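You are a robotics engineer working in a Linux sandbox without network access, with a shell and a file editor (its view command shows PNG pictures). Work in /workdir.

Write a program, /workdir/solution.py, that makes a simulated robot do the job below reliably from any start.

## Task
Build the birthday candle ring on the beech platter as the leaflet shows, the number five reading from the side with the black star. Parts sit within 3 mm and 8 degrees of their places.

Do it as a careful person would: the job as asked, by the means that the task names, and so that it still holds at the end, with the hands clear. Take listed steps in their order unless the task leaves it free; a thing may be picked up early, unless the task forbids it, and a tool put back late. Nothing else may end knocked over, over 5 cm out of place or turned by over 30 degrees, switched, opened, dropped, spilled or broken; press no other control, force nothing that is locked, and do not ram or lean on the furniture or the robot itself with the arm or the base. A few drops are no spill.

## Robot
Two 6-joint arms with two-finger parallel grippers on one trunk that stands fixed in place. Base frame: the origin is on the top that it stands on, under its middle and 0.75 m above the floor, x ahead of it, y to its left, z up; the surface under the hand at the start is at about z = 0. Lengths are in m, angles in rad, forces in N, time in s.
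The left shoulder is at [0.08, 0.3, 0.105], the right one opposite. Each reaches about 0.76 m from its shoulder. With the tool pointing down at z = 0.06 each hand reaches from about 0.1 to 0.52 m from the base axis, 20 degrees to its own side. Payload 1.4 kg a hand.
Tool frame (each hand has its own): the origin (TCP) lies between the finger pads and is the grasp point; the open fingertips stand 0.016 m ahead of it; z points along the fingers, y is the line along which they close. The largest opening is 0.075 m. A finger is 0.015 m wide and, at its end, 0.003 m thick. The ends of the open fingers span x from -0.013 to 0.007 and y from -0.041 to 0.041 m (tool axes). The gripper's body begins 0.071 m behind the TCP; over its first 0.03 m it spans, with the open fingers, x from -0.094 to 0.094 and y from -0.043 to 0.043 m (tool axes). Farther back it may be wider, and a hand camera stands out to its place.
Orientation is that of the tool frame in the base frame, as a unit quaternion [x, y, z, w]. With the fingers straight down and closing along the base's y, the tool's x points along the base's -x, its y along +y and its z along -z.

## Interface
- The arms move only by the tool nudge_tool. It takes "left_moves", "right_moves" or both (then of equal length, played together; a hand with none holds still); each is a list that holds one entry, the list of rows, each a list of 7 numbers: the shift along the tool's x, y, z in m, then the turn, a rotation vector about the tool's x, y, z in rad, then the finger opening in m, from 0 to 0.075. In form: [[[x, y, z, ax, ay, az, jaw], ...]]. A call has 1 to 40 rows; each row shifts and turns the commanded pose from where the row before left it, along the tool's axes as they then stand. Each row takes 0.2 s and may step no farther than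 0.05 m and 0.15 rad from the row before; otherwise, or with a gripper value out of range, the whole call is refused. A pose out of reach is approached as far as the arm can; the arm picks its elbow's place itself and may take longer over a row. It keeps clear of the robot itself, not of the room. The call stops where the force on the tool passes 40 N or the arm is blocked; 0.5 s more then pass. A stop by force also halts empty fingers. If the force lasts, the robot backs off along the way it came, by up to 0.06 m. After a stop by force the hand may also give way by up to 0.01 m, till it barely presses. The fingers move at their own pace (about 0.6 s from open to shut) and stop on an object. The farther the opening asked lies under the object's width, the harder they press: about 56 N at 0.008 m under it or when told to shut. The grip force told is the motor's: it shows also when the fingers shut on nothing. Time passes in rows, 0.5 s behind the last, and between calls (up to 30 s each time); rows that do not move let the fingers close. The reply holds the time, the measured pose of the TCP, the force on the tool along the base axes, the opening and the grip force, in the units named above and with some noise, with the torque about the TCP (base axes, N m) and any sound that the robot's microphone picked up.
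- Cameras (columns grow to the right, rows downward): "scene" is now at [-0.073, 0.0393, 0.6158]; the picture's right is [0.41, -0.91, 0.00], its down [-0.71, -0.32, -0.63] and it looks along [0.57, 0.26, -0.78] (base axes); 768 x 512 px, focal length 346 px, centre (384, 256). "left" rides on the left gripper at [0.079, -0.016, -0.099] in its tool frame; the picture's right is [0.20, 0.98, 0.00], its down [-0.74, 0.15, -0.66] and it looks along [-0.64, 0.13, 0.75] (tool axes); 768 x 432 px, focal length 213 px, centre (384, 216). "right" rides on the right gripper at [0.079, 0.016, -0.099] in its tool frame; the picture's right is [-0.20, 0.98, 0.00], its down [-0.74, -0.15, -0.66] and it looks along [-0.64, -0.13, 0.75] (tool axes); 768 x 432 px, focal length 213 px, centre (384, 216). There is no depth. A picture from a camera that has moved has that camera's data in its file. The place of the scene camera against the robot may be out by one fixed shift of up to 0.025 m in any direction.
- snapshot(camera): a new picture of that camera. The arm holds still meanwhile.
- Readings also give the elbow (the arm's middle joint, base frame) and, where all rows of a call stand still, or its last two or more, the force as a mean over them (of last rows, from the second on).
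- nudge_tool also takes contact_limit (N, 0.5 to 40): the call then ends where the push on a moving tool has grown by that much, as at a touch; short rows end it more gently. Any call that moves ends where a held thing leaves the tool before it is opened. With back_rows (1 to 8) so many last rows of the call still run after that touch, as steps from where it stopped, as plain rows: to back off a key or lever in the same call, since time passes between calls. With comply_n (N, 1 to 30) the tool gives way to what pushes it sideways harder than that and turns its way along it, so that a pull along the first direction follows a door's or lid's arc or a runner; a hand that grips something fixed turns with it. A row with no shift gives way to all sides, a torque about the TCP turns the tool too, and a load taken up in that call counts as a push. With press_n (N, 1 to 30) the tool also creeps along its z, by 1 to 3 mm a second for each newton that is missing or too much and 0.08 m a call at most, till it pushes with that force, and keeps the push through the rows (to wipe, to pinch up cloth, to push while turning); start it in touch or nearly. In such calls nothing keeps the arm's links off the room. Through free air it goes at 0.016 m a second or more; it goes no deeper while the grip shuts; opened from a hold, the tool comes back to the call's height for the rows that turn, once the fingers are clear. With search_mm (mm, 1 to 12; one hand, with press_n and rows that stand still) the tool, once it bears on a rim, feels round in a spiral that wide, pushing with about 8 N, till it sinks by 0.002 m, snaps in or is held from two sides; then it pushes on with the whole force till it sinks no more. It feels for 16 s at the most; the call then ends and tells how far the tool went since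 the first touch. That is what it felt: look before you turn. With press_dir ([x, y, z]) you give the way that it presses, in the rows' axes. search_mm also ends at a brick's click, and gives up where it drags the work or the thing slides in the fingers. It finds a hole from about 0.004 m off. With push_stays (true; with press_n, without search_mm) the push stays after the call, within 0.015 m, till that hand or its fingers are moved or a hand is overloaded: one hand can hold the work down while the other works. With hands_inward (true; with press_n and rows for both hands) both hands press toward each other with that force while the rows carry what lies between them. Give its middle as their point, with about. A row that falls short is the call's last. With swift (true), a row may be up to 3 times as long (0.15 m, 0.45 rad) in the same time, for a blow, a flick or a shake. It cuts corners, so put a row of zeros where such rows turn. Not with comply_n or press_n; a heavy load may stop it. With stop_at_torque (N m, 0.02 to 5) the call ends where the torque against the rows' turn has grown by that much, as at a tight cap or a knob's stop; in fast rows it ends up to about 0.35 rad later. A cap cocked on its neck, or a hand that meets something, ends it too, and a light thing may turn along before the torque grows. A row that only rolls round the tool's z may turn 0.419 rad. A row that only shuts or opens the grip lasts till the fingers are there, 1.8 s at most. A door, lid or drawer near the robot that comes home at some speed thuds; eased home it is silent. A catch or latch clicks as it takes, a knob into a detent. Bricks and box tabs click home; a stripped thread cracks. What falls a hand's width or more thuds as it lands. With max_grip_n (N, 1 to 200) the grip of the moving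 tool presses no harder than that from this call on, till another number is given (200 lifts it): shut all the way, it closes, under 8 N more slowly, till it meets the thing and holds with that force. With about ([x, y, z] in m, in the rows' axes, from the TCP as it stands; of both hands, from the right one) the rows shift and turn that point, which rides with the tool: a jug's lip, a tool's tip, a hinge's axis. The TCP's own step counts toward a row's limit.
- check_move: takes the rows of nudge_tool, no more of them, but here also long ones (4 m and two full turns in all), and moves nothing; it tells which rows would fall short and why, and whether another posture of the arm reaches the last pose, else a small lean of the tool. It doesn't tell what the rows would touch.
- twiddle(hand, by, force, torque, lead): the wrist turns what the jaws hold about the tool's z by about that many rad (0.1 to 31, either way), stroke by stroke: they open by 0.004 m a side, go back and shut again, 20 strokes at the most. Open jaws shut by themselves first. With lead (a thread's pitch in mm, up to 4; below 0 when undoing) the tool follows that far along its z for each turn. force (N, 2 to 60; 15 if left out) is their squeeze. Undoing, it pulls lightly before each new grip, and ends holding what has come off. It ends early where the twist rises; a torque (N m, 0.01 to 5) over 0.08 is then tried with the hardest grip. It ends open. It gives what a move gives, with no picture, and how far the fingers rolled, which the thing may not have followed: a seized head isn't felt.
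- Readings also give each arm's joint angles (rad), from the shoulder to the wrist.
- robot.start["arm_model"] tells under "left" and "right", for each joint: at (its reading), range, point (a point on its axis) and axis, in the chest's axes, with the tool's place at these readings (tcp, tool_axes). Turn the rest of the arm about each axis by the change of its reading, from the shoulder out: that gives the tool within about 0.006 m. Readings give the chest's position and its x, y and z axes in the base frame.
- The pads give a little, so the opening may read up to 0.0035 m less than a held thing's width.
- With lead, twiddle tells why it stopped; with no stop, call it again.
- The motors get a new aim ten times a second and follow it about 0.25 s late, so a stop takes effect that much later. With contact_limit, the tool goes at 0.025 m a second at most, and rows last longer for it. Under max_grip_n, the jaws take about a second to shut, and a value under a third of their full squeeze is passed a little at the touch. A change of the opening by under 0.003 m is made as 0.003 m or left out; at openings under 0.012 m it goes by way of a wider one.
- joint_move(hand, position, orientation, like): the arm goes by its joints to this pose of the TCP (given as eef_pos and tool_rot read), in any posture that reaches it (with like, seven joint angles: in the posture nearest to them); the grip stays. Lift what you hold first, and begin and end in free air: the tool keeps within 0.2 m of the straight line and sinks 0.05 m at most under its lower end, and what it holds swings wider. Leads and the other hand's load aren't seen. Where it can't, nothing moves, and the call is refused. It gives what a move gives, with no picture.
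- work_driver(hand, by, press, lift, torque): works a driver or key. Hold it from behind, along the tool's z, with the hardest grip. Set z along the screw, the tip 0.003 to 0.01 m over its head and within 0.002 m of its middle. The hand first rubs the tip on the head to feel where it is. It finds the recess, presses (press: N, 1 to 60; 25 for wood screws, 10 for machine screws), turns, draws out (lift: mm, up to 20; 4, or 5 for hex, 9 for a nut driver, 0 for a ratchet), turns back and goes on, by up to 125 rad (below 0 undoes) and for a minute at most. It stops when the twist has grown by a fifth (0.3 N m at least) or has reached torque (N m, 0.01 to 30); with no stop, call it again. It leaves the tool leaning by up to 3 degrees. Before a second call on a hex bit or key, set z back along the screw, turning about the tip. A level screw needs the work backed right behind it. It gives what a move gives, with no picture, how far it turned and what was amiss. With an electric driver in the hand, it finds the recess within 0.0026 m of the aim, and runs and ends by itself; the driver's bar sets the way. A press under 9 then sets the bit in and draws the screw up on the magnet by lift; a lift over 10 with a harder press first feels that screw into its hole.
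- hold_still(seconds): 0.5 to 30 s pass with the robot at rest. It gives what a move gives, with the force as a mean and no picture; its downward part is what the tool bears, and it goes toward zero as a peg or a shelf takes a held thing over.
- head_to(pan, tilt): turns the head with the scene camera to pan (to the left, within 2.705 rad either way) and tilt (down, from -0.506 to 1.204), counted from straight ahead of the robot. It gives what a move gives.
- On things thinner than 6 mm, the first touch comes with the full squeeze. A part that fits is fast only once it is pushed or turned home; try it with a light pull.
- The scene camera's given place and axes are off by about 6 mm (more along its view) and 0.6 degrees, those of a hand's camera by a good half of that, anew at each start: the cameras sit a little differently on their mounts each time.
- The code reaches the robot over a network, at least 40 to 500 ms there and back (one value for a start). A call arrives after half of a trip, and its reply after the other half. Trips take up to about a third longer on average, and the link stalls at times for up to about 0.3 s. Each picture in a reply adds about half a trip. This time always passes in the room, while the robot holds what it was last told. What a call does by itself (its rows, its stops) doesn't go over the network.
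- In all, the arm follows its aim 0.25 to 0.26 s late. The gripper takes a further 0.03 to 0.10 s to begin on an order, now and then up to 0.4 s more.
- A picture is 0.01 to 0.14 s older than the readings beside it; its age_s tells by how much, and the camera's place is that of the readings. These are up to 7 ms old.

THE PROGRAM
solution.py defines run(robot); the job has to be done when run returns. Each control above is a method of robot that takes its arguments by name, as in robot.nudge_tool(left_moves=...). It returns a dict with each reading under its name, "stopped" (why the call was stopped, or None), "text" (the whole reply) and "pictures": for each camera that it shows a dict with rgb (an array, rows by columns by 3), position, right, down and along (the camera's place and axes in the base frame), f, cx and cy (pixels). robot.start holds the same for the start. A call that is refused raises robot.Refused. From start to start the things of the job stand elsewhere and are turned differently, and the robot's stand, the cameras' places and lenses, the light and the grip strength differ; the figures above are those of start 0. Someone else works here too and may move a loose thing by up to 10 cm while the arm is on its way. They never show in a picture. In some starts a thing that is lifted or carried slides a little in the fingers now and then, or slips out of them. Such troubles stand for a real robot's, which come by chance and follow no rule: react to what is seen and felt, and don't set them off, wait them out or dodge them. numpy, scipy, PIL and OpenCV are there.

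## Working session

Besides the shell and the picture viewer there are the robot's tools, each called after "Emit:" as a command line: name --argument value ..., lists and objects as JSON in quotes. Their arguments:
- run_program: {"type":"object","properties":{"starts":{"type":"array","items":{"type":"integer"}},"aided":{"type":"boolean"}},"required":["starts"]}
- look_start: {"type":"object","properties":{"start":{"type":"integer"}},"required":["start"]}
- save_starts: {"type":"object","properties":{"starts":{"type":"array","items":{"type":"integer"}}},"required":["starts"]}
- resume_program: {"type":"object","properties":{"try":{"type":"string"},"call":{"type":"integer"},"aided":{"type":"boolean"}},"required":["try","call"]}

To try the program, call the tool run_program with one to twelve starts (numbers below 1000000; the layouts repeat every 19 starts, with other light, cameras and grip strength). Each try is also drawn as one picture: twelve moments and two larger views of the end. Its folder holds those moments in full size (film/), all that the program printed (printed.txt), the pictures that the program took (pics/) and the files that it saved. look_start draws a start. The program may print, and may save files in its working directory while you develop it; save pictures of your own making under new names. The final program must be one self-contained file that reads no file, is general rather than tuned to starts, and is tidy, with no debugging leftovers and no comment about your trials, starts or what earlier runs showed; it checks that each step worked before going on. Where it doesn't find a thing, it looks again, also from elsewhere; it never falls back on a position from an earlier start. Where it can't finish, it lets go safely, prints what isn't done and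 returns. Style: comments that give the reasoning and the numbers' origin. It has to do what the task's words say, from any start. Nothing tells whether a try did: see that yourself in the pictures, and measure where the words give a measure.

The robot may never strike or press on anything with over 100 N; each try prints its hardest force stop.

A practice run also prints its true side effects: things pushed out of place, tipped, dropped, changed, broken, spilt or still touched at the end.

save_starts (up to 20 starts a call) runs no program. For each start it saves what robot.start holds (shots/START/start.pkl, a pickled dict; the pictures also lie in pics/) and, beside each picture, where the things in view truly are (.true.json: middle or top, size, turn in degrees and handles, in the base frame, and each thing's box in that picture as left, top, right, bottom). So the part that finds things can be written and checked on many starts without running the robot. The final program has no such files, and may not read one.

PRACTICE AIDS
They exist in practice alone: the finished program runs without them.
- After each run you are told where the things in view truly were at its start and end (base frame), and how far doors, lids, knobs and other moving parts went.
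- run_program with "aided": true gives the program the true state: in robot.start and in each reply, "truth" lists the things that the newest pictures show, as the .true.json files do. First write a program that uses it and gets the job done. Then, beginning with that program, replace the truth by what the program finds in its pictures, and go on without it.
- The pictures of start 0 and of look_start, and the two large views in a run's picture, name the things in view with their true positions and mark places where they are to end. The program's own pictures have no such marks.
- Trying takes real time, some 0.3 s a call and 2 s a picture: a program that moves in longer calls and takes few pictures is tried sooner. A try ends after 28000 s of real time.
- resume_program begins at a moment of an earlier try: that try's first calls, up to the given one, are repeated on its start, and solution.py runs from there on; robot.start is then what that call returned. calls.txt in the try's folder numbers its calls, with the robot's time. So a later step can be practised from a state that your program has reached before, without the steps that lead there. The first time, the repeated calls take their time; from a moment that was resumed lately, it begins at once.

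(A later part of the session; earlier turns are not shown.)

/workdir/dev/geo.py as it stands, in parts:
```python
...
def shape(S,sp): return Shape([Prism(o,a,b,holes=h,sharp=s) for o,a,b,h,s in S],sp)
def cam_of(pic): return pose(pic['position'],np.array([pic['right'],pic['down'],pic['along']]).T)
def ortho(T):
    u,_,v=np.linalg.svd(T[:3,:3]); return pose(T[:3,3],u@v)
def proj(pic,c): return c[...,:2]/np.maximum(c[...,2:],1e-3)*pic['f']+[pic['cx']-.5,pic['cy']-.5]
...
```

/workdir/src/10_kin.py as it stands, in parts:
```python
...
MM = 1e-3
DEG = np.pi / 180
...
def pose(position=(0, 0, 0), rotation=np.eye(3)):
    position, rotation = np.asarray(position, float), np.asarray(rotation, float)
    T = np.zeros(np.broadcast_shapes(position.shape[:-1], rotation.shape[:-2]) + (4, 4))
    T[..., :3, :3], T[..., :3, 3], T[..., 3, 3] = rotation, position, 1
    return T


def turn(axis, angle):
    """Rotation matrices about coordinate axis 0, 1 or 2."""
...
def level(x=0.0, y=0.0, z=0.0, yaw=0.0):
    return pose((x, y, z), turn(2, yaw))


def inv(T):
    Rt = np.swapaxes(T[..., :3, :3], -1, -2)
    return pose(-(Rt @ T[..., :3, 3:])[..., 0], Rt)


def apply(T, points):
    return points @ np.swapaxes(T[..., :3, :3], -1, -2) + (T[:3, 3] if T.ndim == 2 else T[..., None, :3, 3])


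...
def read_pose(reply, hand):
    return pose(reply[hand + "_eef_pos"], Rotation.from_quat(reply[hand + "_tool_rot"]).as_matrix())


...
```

View /workdir/v/a.png

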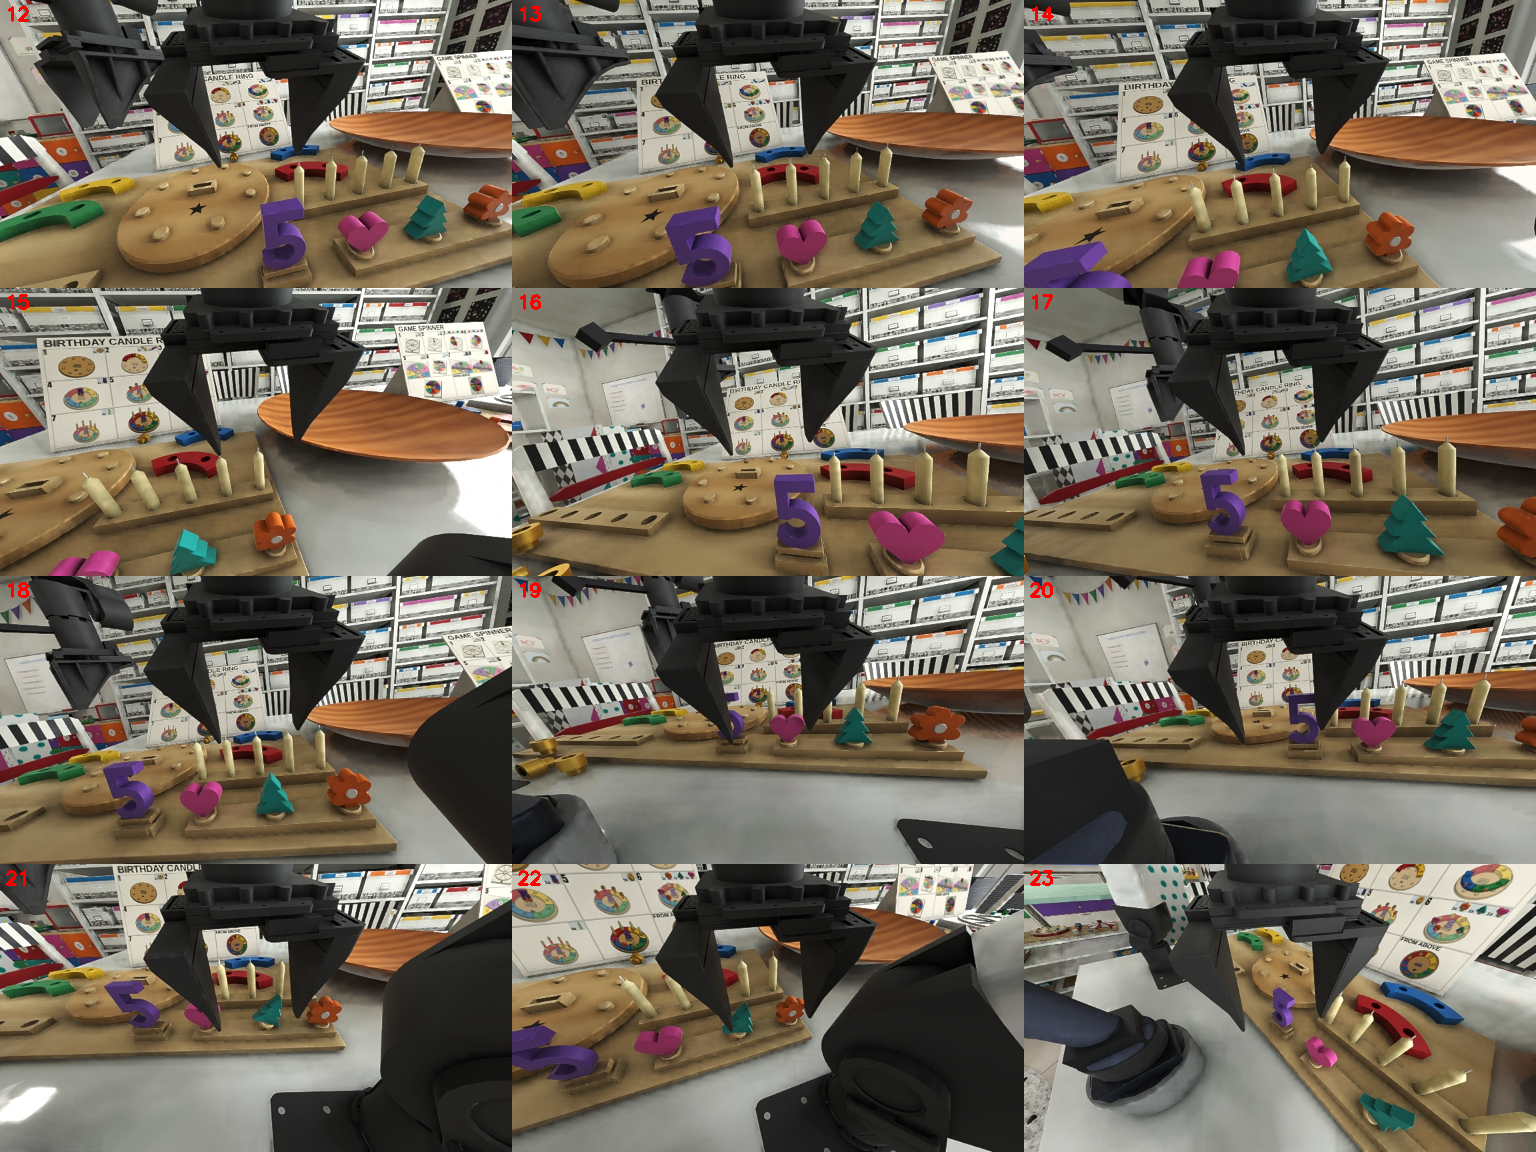

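View /workdir/v/b.png

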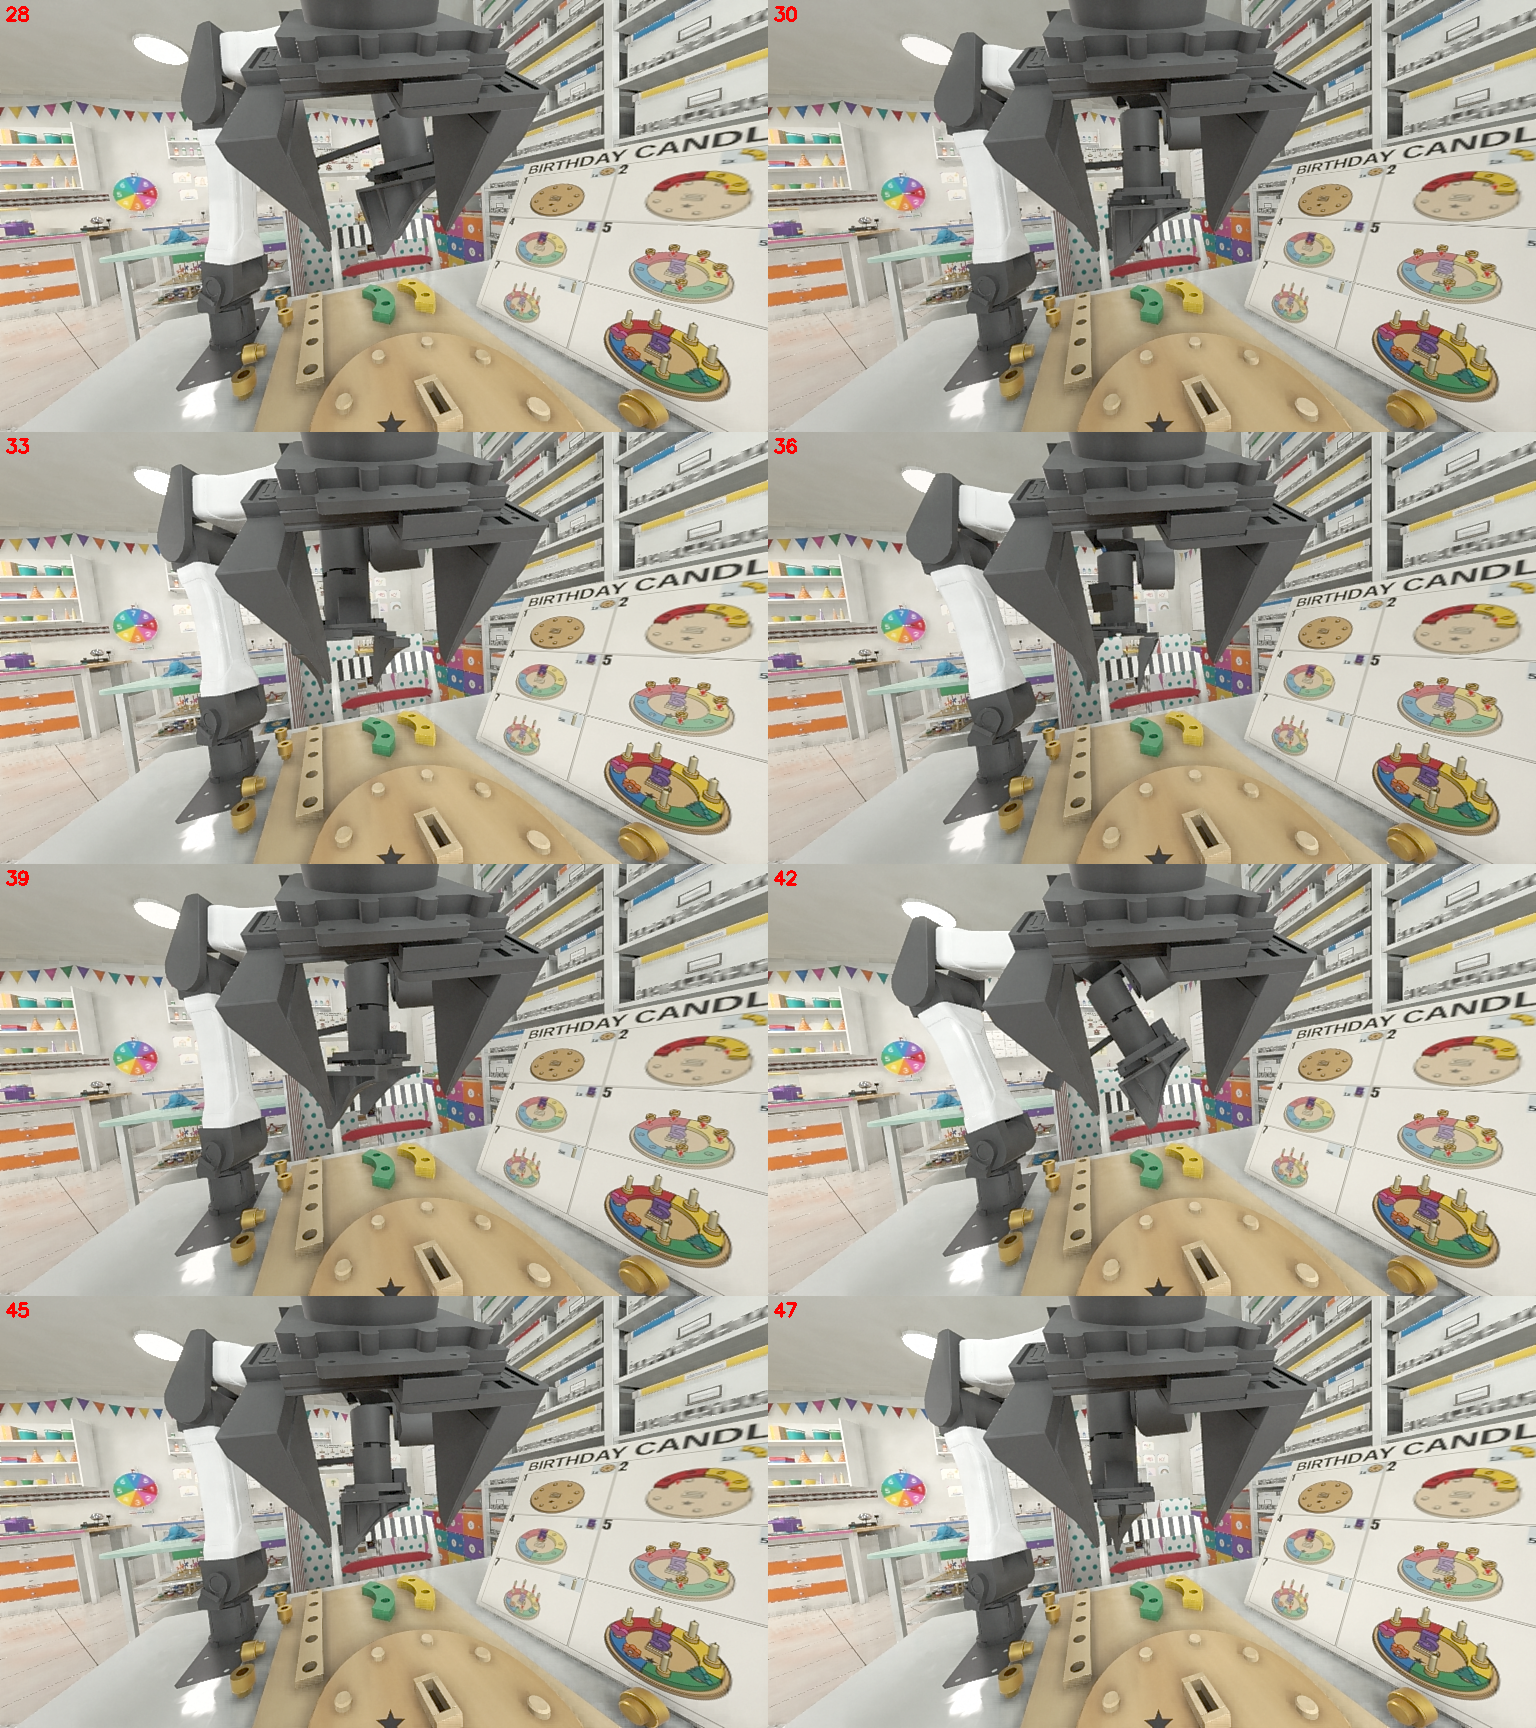

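```bash
cd /workdir; cat >> dev/geo.py <<'E'
def plane(pic,Tc,O,A,B,ar,br,k=8,gamma=.75,step=10):
    a=np.arange(ar[0],ar[1],np.sign(ar[1]-ar[0])/k); b=np.arange(br[0],br[1],np.sign(br[1]-br[0])/k)
    W=(np.array(O)+a[None,:,None]*np.array(A)+b[:,None,None]*np.array(B))*MM
    u=proj(pic,apply(inv(Tc),W.reshape(-1,3))).reshape(W.shape[:2]+(2,)).astype('f4')
    im=cv2.remap(pic['rgb'],u[...,0],u[...,1],cv2.INTER_CUBIC); im=np.ascontiguousarray((255*(im/255)**gamma).astype('u1')); g=im.copy()
    for v in range(-1000,1000,step):
        if min(ar)<=v<=max(ar): x=int(abs(v-ar[0])*k); cv2.line(g,(x,0),(x,9999),(255,255,255),1); cv2.putText(im,str(v),(x+2,12),0,.4,(255,255,0),1); cv2.putText(g,str(v),(x+2,12),0,.4,(255,255,0),1)
        if min(br)<=v<=max(br): y=int(abs(v-br[0])*k); cv2.line(g,(0,y),(9999,y),(255,255,255),1); cv2.putText(im,str(v),(0,y-2),0,.4,(255,255,0),1); cv2.putText(g,str(v),(0,y-2),0,.4,(255,255,0),1)
    return cv2.addWeighted(im,.6,g,.4,0)
def load(run):
    return pickle.load(open(f'runs/{run}/log.pkl','rb')),pickle.load(open(f'runs/{run}/cams.pkl','rb'))
E
cat > /tmp/a.py <<'E'
exec(open('/workdir/dev/geo.py').read())
D,res=load('006_start7')
def f(i,y,t,x=-132,top=84): return plane(D['log'][i]['pic'],res[i][0],(x-t/2,y,11),(0,-1,0),(0,0,1),(-25,25),(top,0))
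r1=np.hstack([f(16,-95,12),f(12,-95,12),f(20,-95,12),f(16,-184,0,-66)])
r2=np.hstack([f(17,-170,12,top=58),f(17,-243,12,top=58),f(18,-316,12,top=58),f(19,-316,12,top=58)])
cv2.imwrite('v/a.png',np.vstack([r1,r2])[...,::-1])
E
python3 /tmp/a.py
```

```text
(no output)
```

View /workdir/v/a.png

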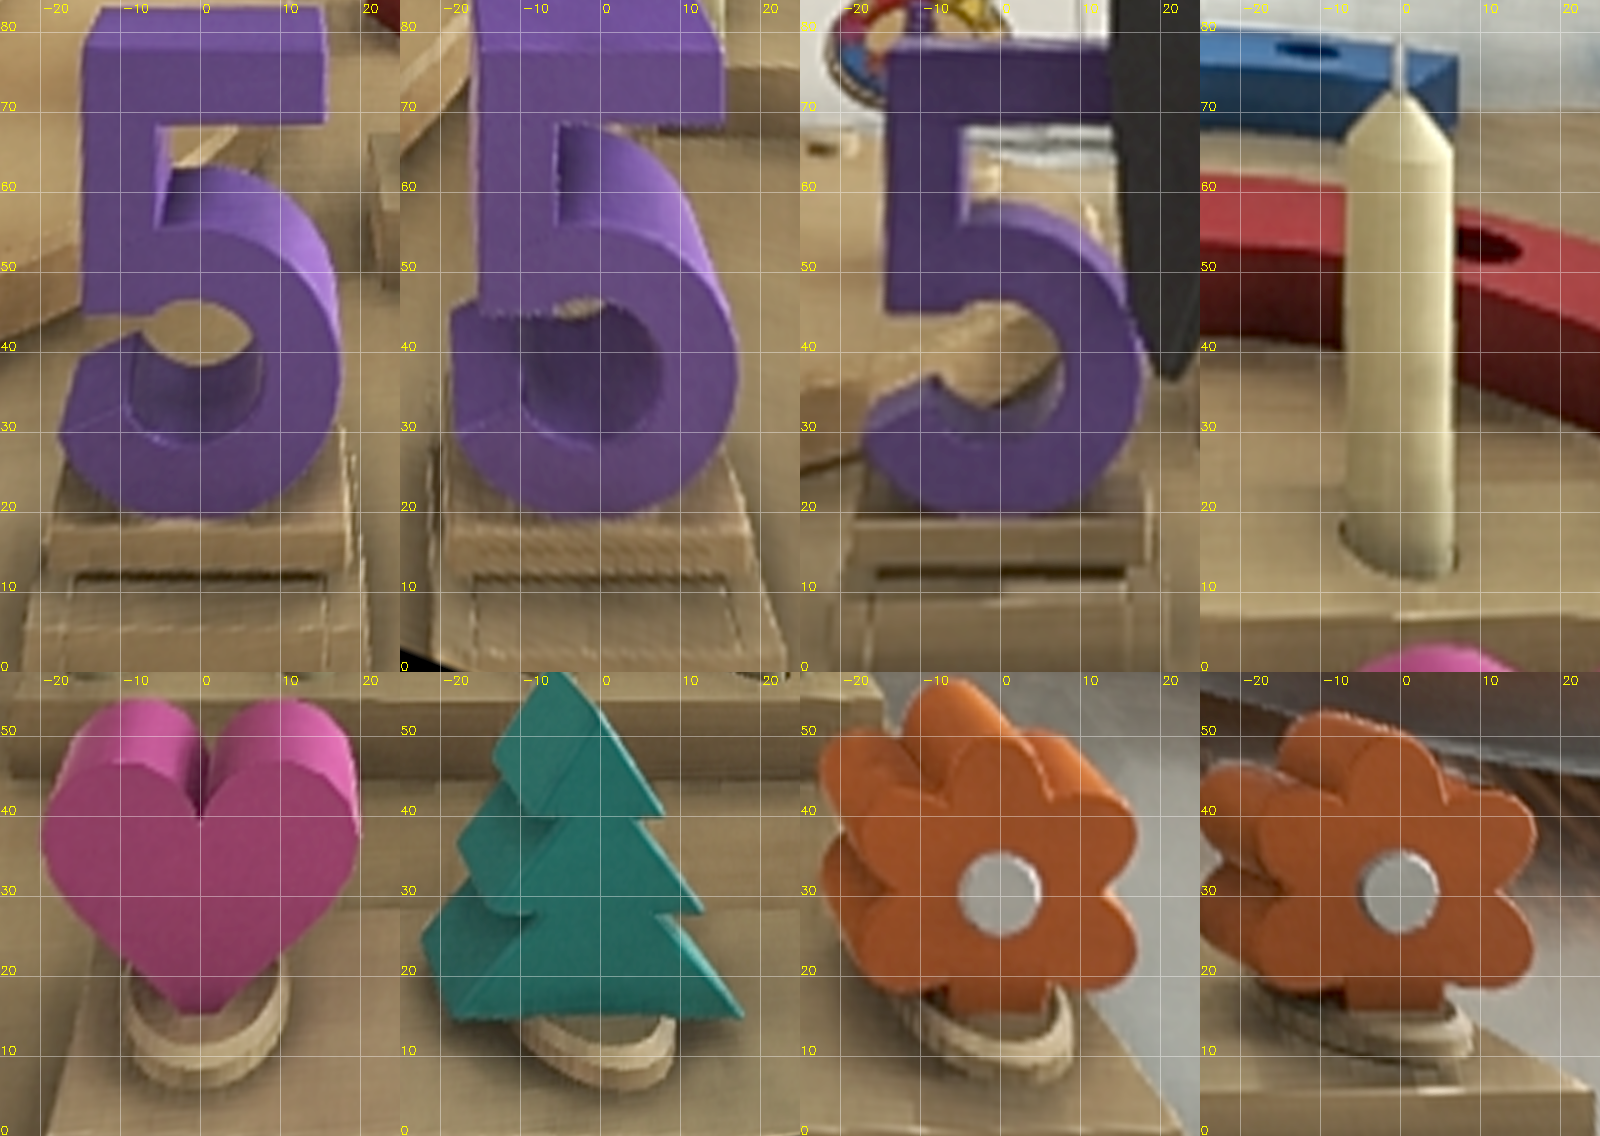

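```bash
cd /workdir; cat > /tmp/a.py <<'E'
exec(open('/workdir/dev/geo.py').read())
D,res=load('006_start7')
def f(ir,il,O,A,ar,zr=(-200,25),k=3):
    l=D['log'][il]; M=ortho(inv(read_pose(l,'left'))@cam_of(l['pic'])); Tt=res[il][0]@inv(M)
    return plane(D['log'][ir]['pic'],inv(Tt)@res[ir][0],O,A,(0,0,1),ar,zr,k=k,gamma=.5,step=20)
r1=np.hstack([f(30,29,(0,-40,0),(1,0,0),(110,-130)),f(45,44,(0,-5,0),(1,0,0),(110,-130))])
r2=np.hstack([f(33,32,(-10,0,0),(0,1,0),(-80,80)),f(47,46,(-10,0,0),(0,1,0),(-80,80)),f(36,35,(5,0,0),(0,1,0),(80,-80))])
cv2.imwrite('v/a.png',np.vstack([r1,r2])[...,::-1])
ims=[]
for i in (1,2,3,4):
    l=D['log'][i]; print(l['right_finger_gap'])
    im=l['pic']['rgb'][150:432,200:570]; im=cv2.resize((255*np.clip(im/120,0,1)**.8).astype('u1'),None,fx=2,fy=2,interpolation=cv2.INTER_CUBIC)
    for x in range(200,570,50): cv2.putText(im,'|'+str(x),((x-200)*2,12),0,.4,(255,0,0),1)
    for y in range(200,432,50): cv2.putText(im,'_'+str(y),(0,(y-150)*2),0,.4,(255,0,0),1)
    ims.append(im)
cv2.imwrite('v/b.png',np.vstack([np.hstack(ims[:2]),np.hstack(ims[2:])])[...,::-1])
E
python3 /tmp/a.py
```

```text
0.075
0.0501
0.0249
0.0
```

View /workdir/v/a.png

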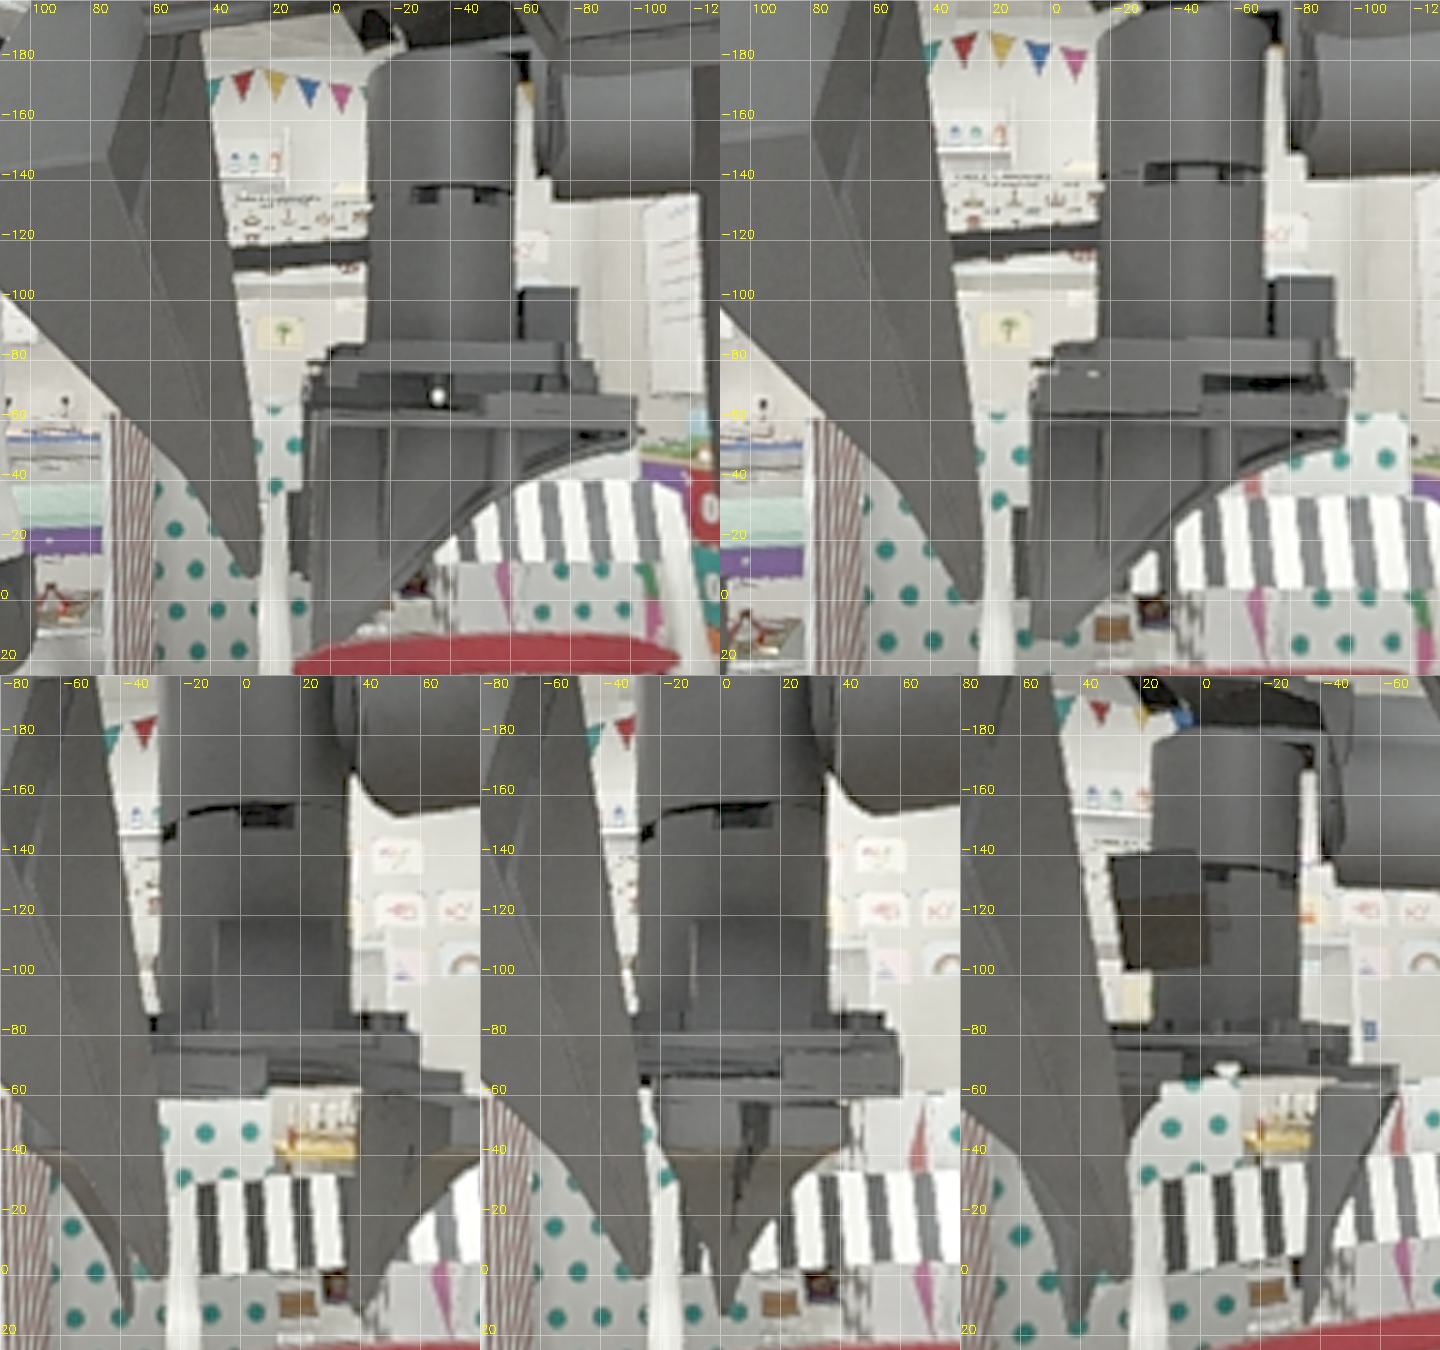

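View /workdir/v/b.png

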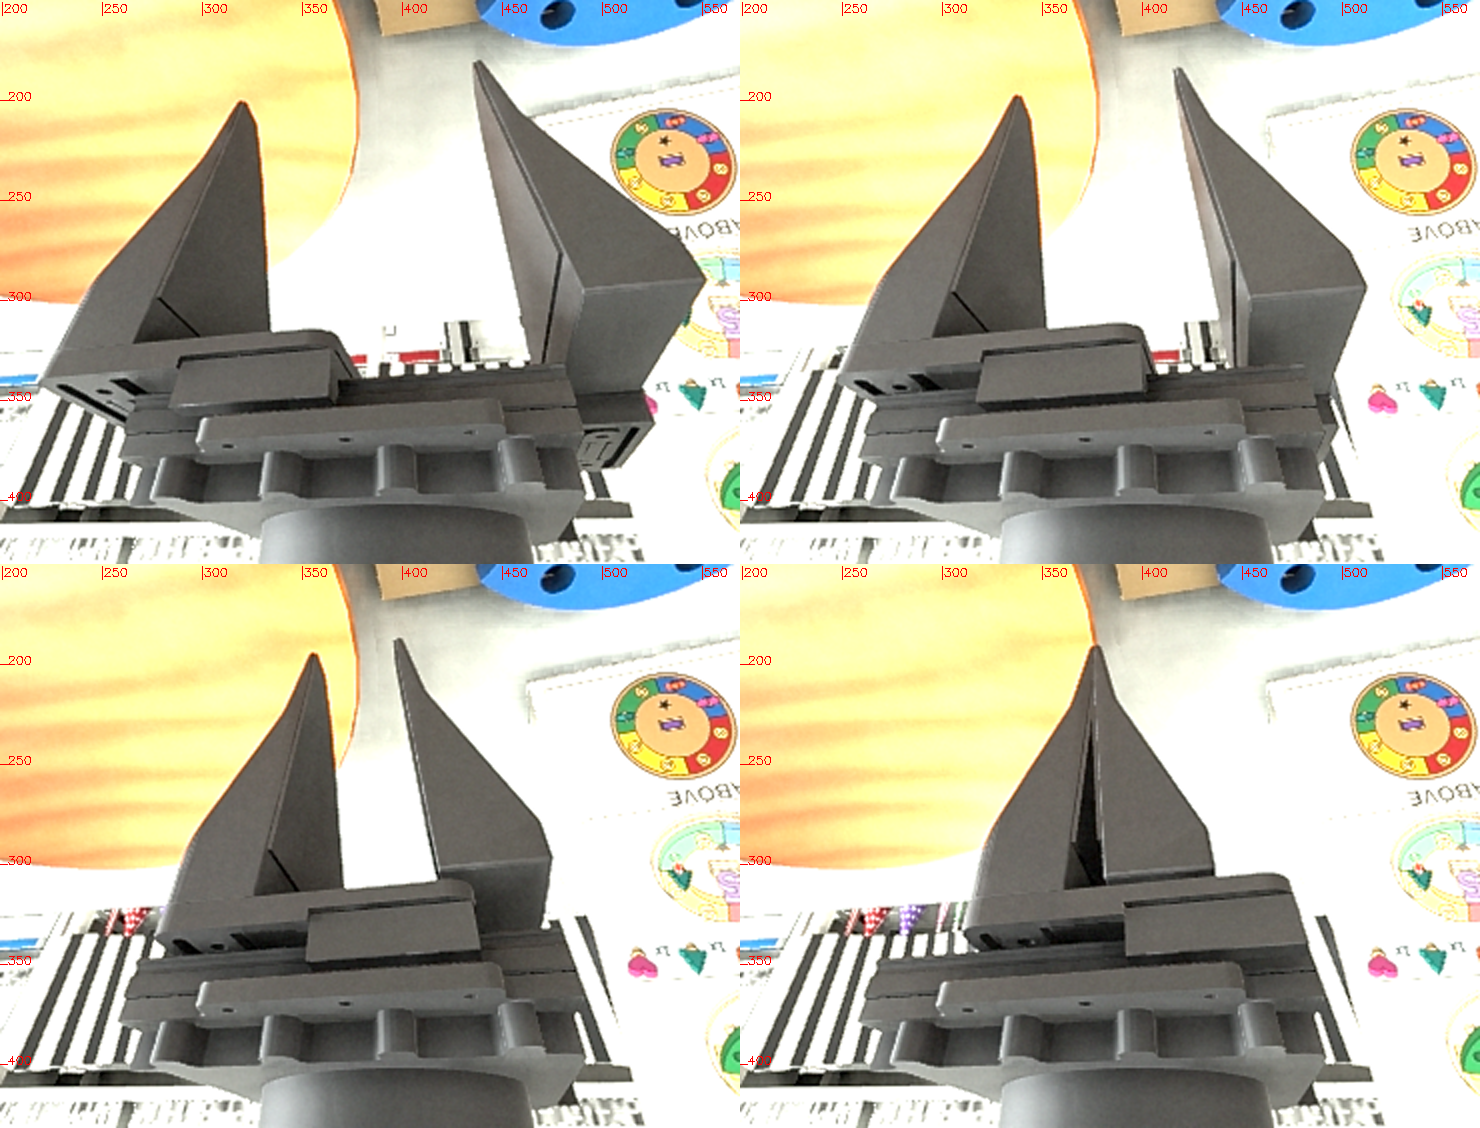

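```bash
cd /workdir
cat > /tmp/a.py <<'E'
exec(open('/workdir/dev/geo.py').read())
ims=[]
for run,ids in (('005_start2',(13,17)),('005_start9',(5,15)),('006_start7',(7,25))):
    D,res=load(run); row=[]
    acc=[]
    for i in res:
        l=D['log'][i]
        if res[i][1]<.6: continue
        X,Y=np.meshgrid(np.arange(.45,-.45,-.002),np.arange(.75,-.85,-.002),indexing='ij')
        c=apply(inv(res[i][0]),np.stack([X,Y,X*0],-1).reshape(-1,3)); u=proj(l['pic'],c).reshape(X.shape+(2,)).astype('f4')
        im=cv2.remap(l['pic']['rgb'],u[...,0],u[...,1],cv2.INTER_LINEAR).astype('f4')
        bad=(c[:,2].reshape(X.shape)<.02)|(im.sum(2)==0)|((u[...,1]>170)&(abs(u[...,0]-384)<180)); im[bad]=np.nan; acc.append(im)
    im=np.nan_to_num(np.nanmedian(acc,0)).astype('u1')
    for v in range(-800,800,100):
        cv2.line(im,(int((750-v)/2),0),(int((750-v)/2),999),(255,255,0),1); cv2.putText(im,str(v),(int((750-v)/2),12),0,.4,(255,0,0),1)
        cv2.line(im,(0,int((450-v)/2)),(999,int((450-v)/2)),(255,255,0),1); cv2.putText(im,str(v),(0,int((450-v)/2)),0,.4,(255,0,0),1)
    ims.append(im)
D,res=load('006_start7')
side=plane(D['log'][28]['pic'],res[28][0],(0,180,0),(1,0,0),(0,0,1),(-300,500),(450,0),k=1,step=50)
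cv2.imwrite('v/a.png',np.vstack([np.hstack(ims[:2]),np.hstack([ims[2],side])])[...,::-1])
E
python3 /tmp/a.py 2>/dev/null
```

```text
(no output)
```

View /workdir/v/a.png

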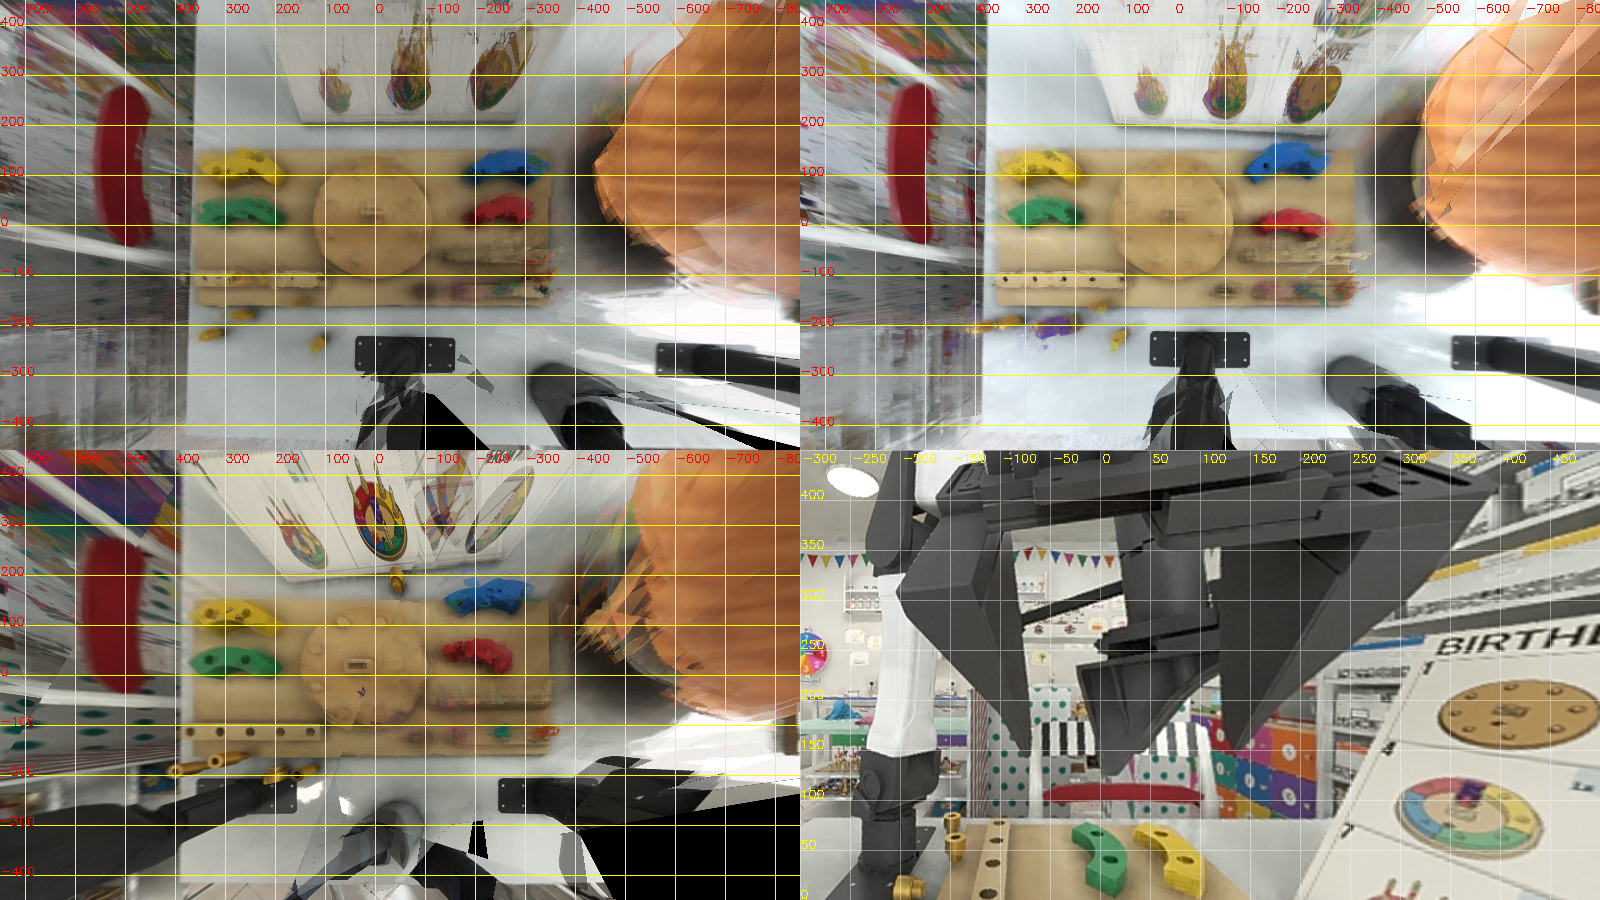

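```bash
cd /workdir; cat > /tmp/a.py <<'E'
exec(open('/workdir/dev/geo.py').read())
from scipy.optimize import minimize
out=[]
for run in ('005_start2','005_start9','006_start7'):
    D,res=load(run); ids=[i for i in res if res[i][1]>.6]
    def frame(x): return level(x[0]*MM,0,0,x[1]*DEG)@pose((0,0,0),turn(1,x[2]*DEG))
    gs={i:cv2.GaussianBlur(D['log'][i]['pic']['rgb'].astype('f4'),(0,0),1.5) for i in ids}
    def rect(x,ys,hs,raw=False):
        Y,Hh=np.meshgrid(ys,hs); W=apply(frame(x),np.stack([Y*0,Y,Hh],-1).reshape(-1,3)*MM); acc=[]
        for i in ids:
            pic=D['log'][i]['pic']; c=apply(inv(res[i][0]),W); u=proj(pic,c).reshape(Y.shape+(2,)).astype('f4')
            im=cv2.remap(pic['rgb'].astype('f4') if raw else gs[i],u[...,0],u[...,1],cv2.INTER_LINEAR)
            bad=(c[:,2].reshape(Y.shape)<.02)|(im.sum(2)==0)|((u[...,1]>170)&(abs(u[...,0]-384)<175)); im[bad]=np.nan; acc.append(im)
        return np.array(acc)
    def cost(x):
        a=rect(x,np.arange(120,-180,-4),np.arange(230,10,-4)); a=a/a.sum(3,keepdims=True); return np.nanmean(abs(a-np.nanmean(a,0)))
    x=minimize(cost,[200,0,27],method='Nelder-Mead',options=dict(initial_simplex=[[200,0,27],[205,0,27],[200,3,27],[200,0,22]],xatol=.1,fatol=1e-6)).x; print(run,x)
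    im=np.nan_to_num(np.nanmedian(rect(x,np.arange(260,-300,-1),np.arange(360,-20,-1),1),0)).astype('u1')
    for v in range(-300,400,50):
        cv2.line(im,(260-v,0),(260-v,8),(255,0,0),1); cv2.putText(im,str(v),(260-v,22),0,.4,(255,0,0),1); cv2.line(im,(260-v,370),(260-v,380),(255,0,0),1)
        cv2.line(im,(0,360-v),(20,360-v),(255,0,0),1); cv2.putText(im,str(v),(0,358-v),0,.4,(255,0,0),1)
    out.append(im)
cv2.imwrite('v/a.png',np.hstack(out)[...,::-1])
E
python3 /tmp/a.py 2>/dev/null
cat > /tmp/b.py <<'E'
exec(open('/workdir/dev/geo.py').read())
# finger outlines: silhouette x at given rows, across starts (left mirrored into right)
rows=[186,190,195,200,205,210,220,230,240,250,260,270]
D,res=load('006_start7')
for i in (1,2,3,4):
    g=D['log'][i]['pic']['rgb'].astype('f4').max(2)
    out=[]
    for y in (183,186,190,194,198,202,206,210,215,220,230,240,250,260,270,280):
        r=g[y,220:560]; th=85; k=np.flatnonzero((r[:-1]>th)!=(r[1:]>th)); out.append((y,[float(round(220+j+(r[j]-th)/(r[j]-r[j+1]),1)) for j in k][:4]))
    print(i,out)
E
python3 /tmp/b.py | head -1
```

```text
005_start2 [196.7    0.31  30.16]
005_start9 [186.81  -3.49  30.05]
006_start7 [195.6    5.92  29.72]
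1 [(183, [379.0, 384.0, 435.7, 442.9]), (186, [376.9, 377.3, 436.2, 445.2]), (190, [436.3, 448.2]), (194, [436.5, 451.2]), (198, [437.1, 454.1]), (202, [317.9, 323.3, 437.6, 457.3]), (206, [315.3, 325.0, 438.6, 460.7]), (210, [312.9, 326.9, 439.3, 466.2]), (215, [309.8, 328.1, 439.9, 472.0]), (220, [306.7, 328.8, 440.9, 477.7]), (230, [299.9, 329.8, 443.0, 490.0]), (240, [291.3, 330.7, 445.5, 502.6]), (250, [282.2, 331.1, 447.7, 515.5]), (260, [273.2, 332.0, 449.9, 527.8]), (270, [264.2, 332.4, 451.9, 540.2]), (280, [255.3, 333.0, 454.0, 547.5])]
```

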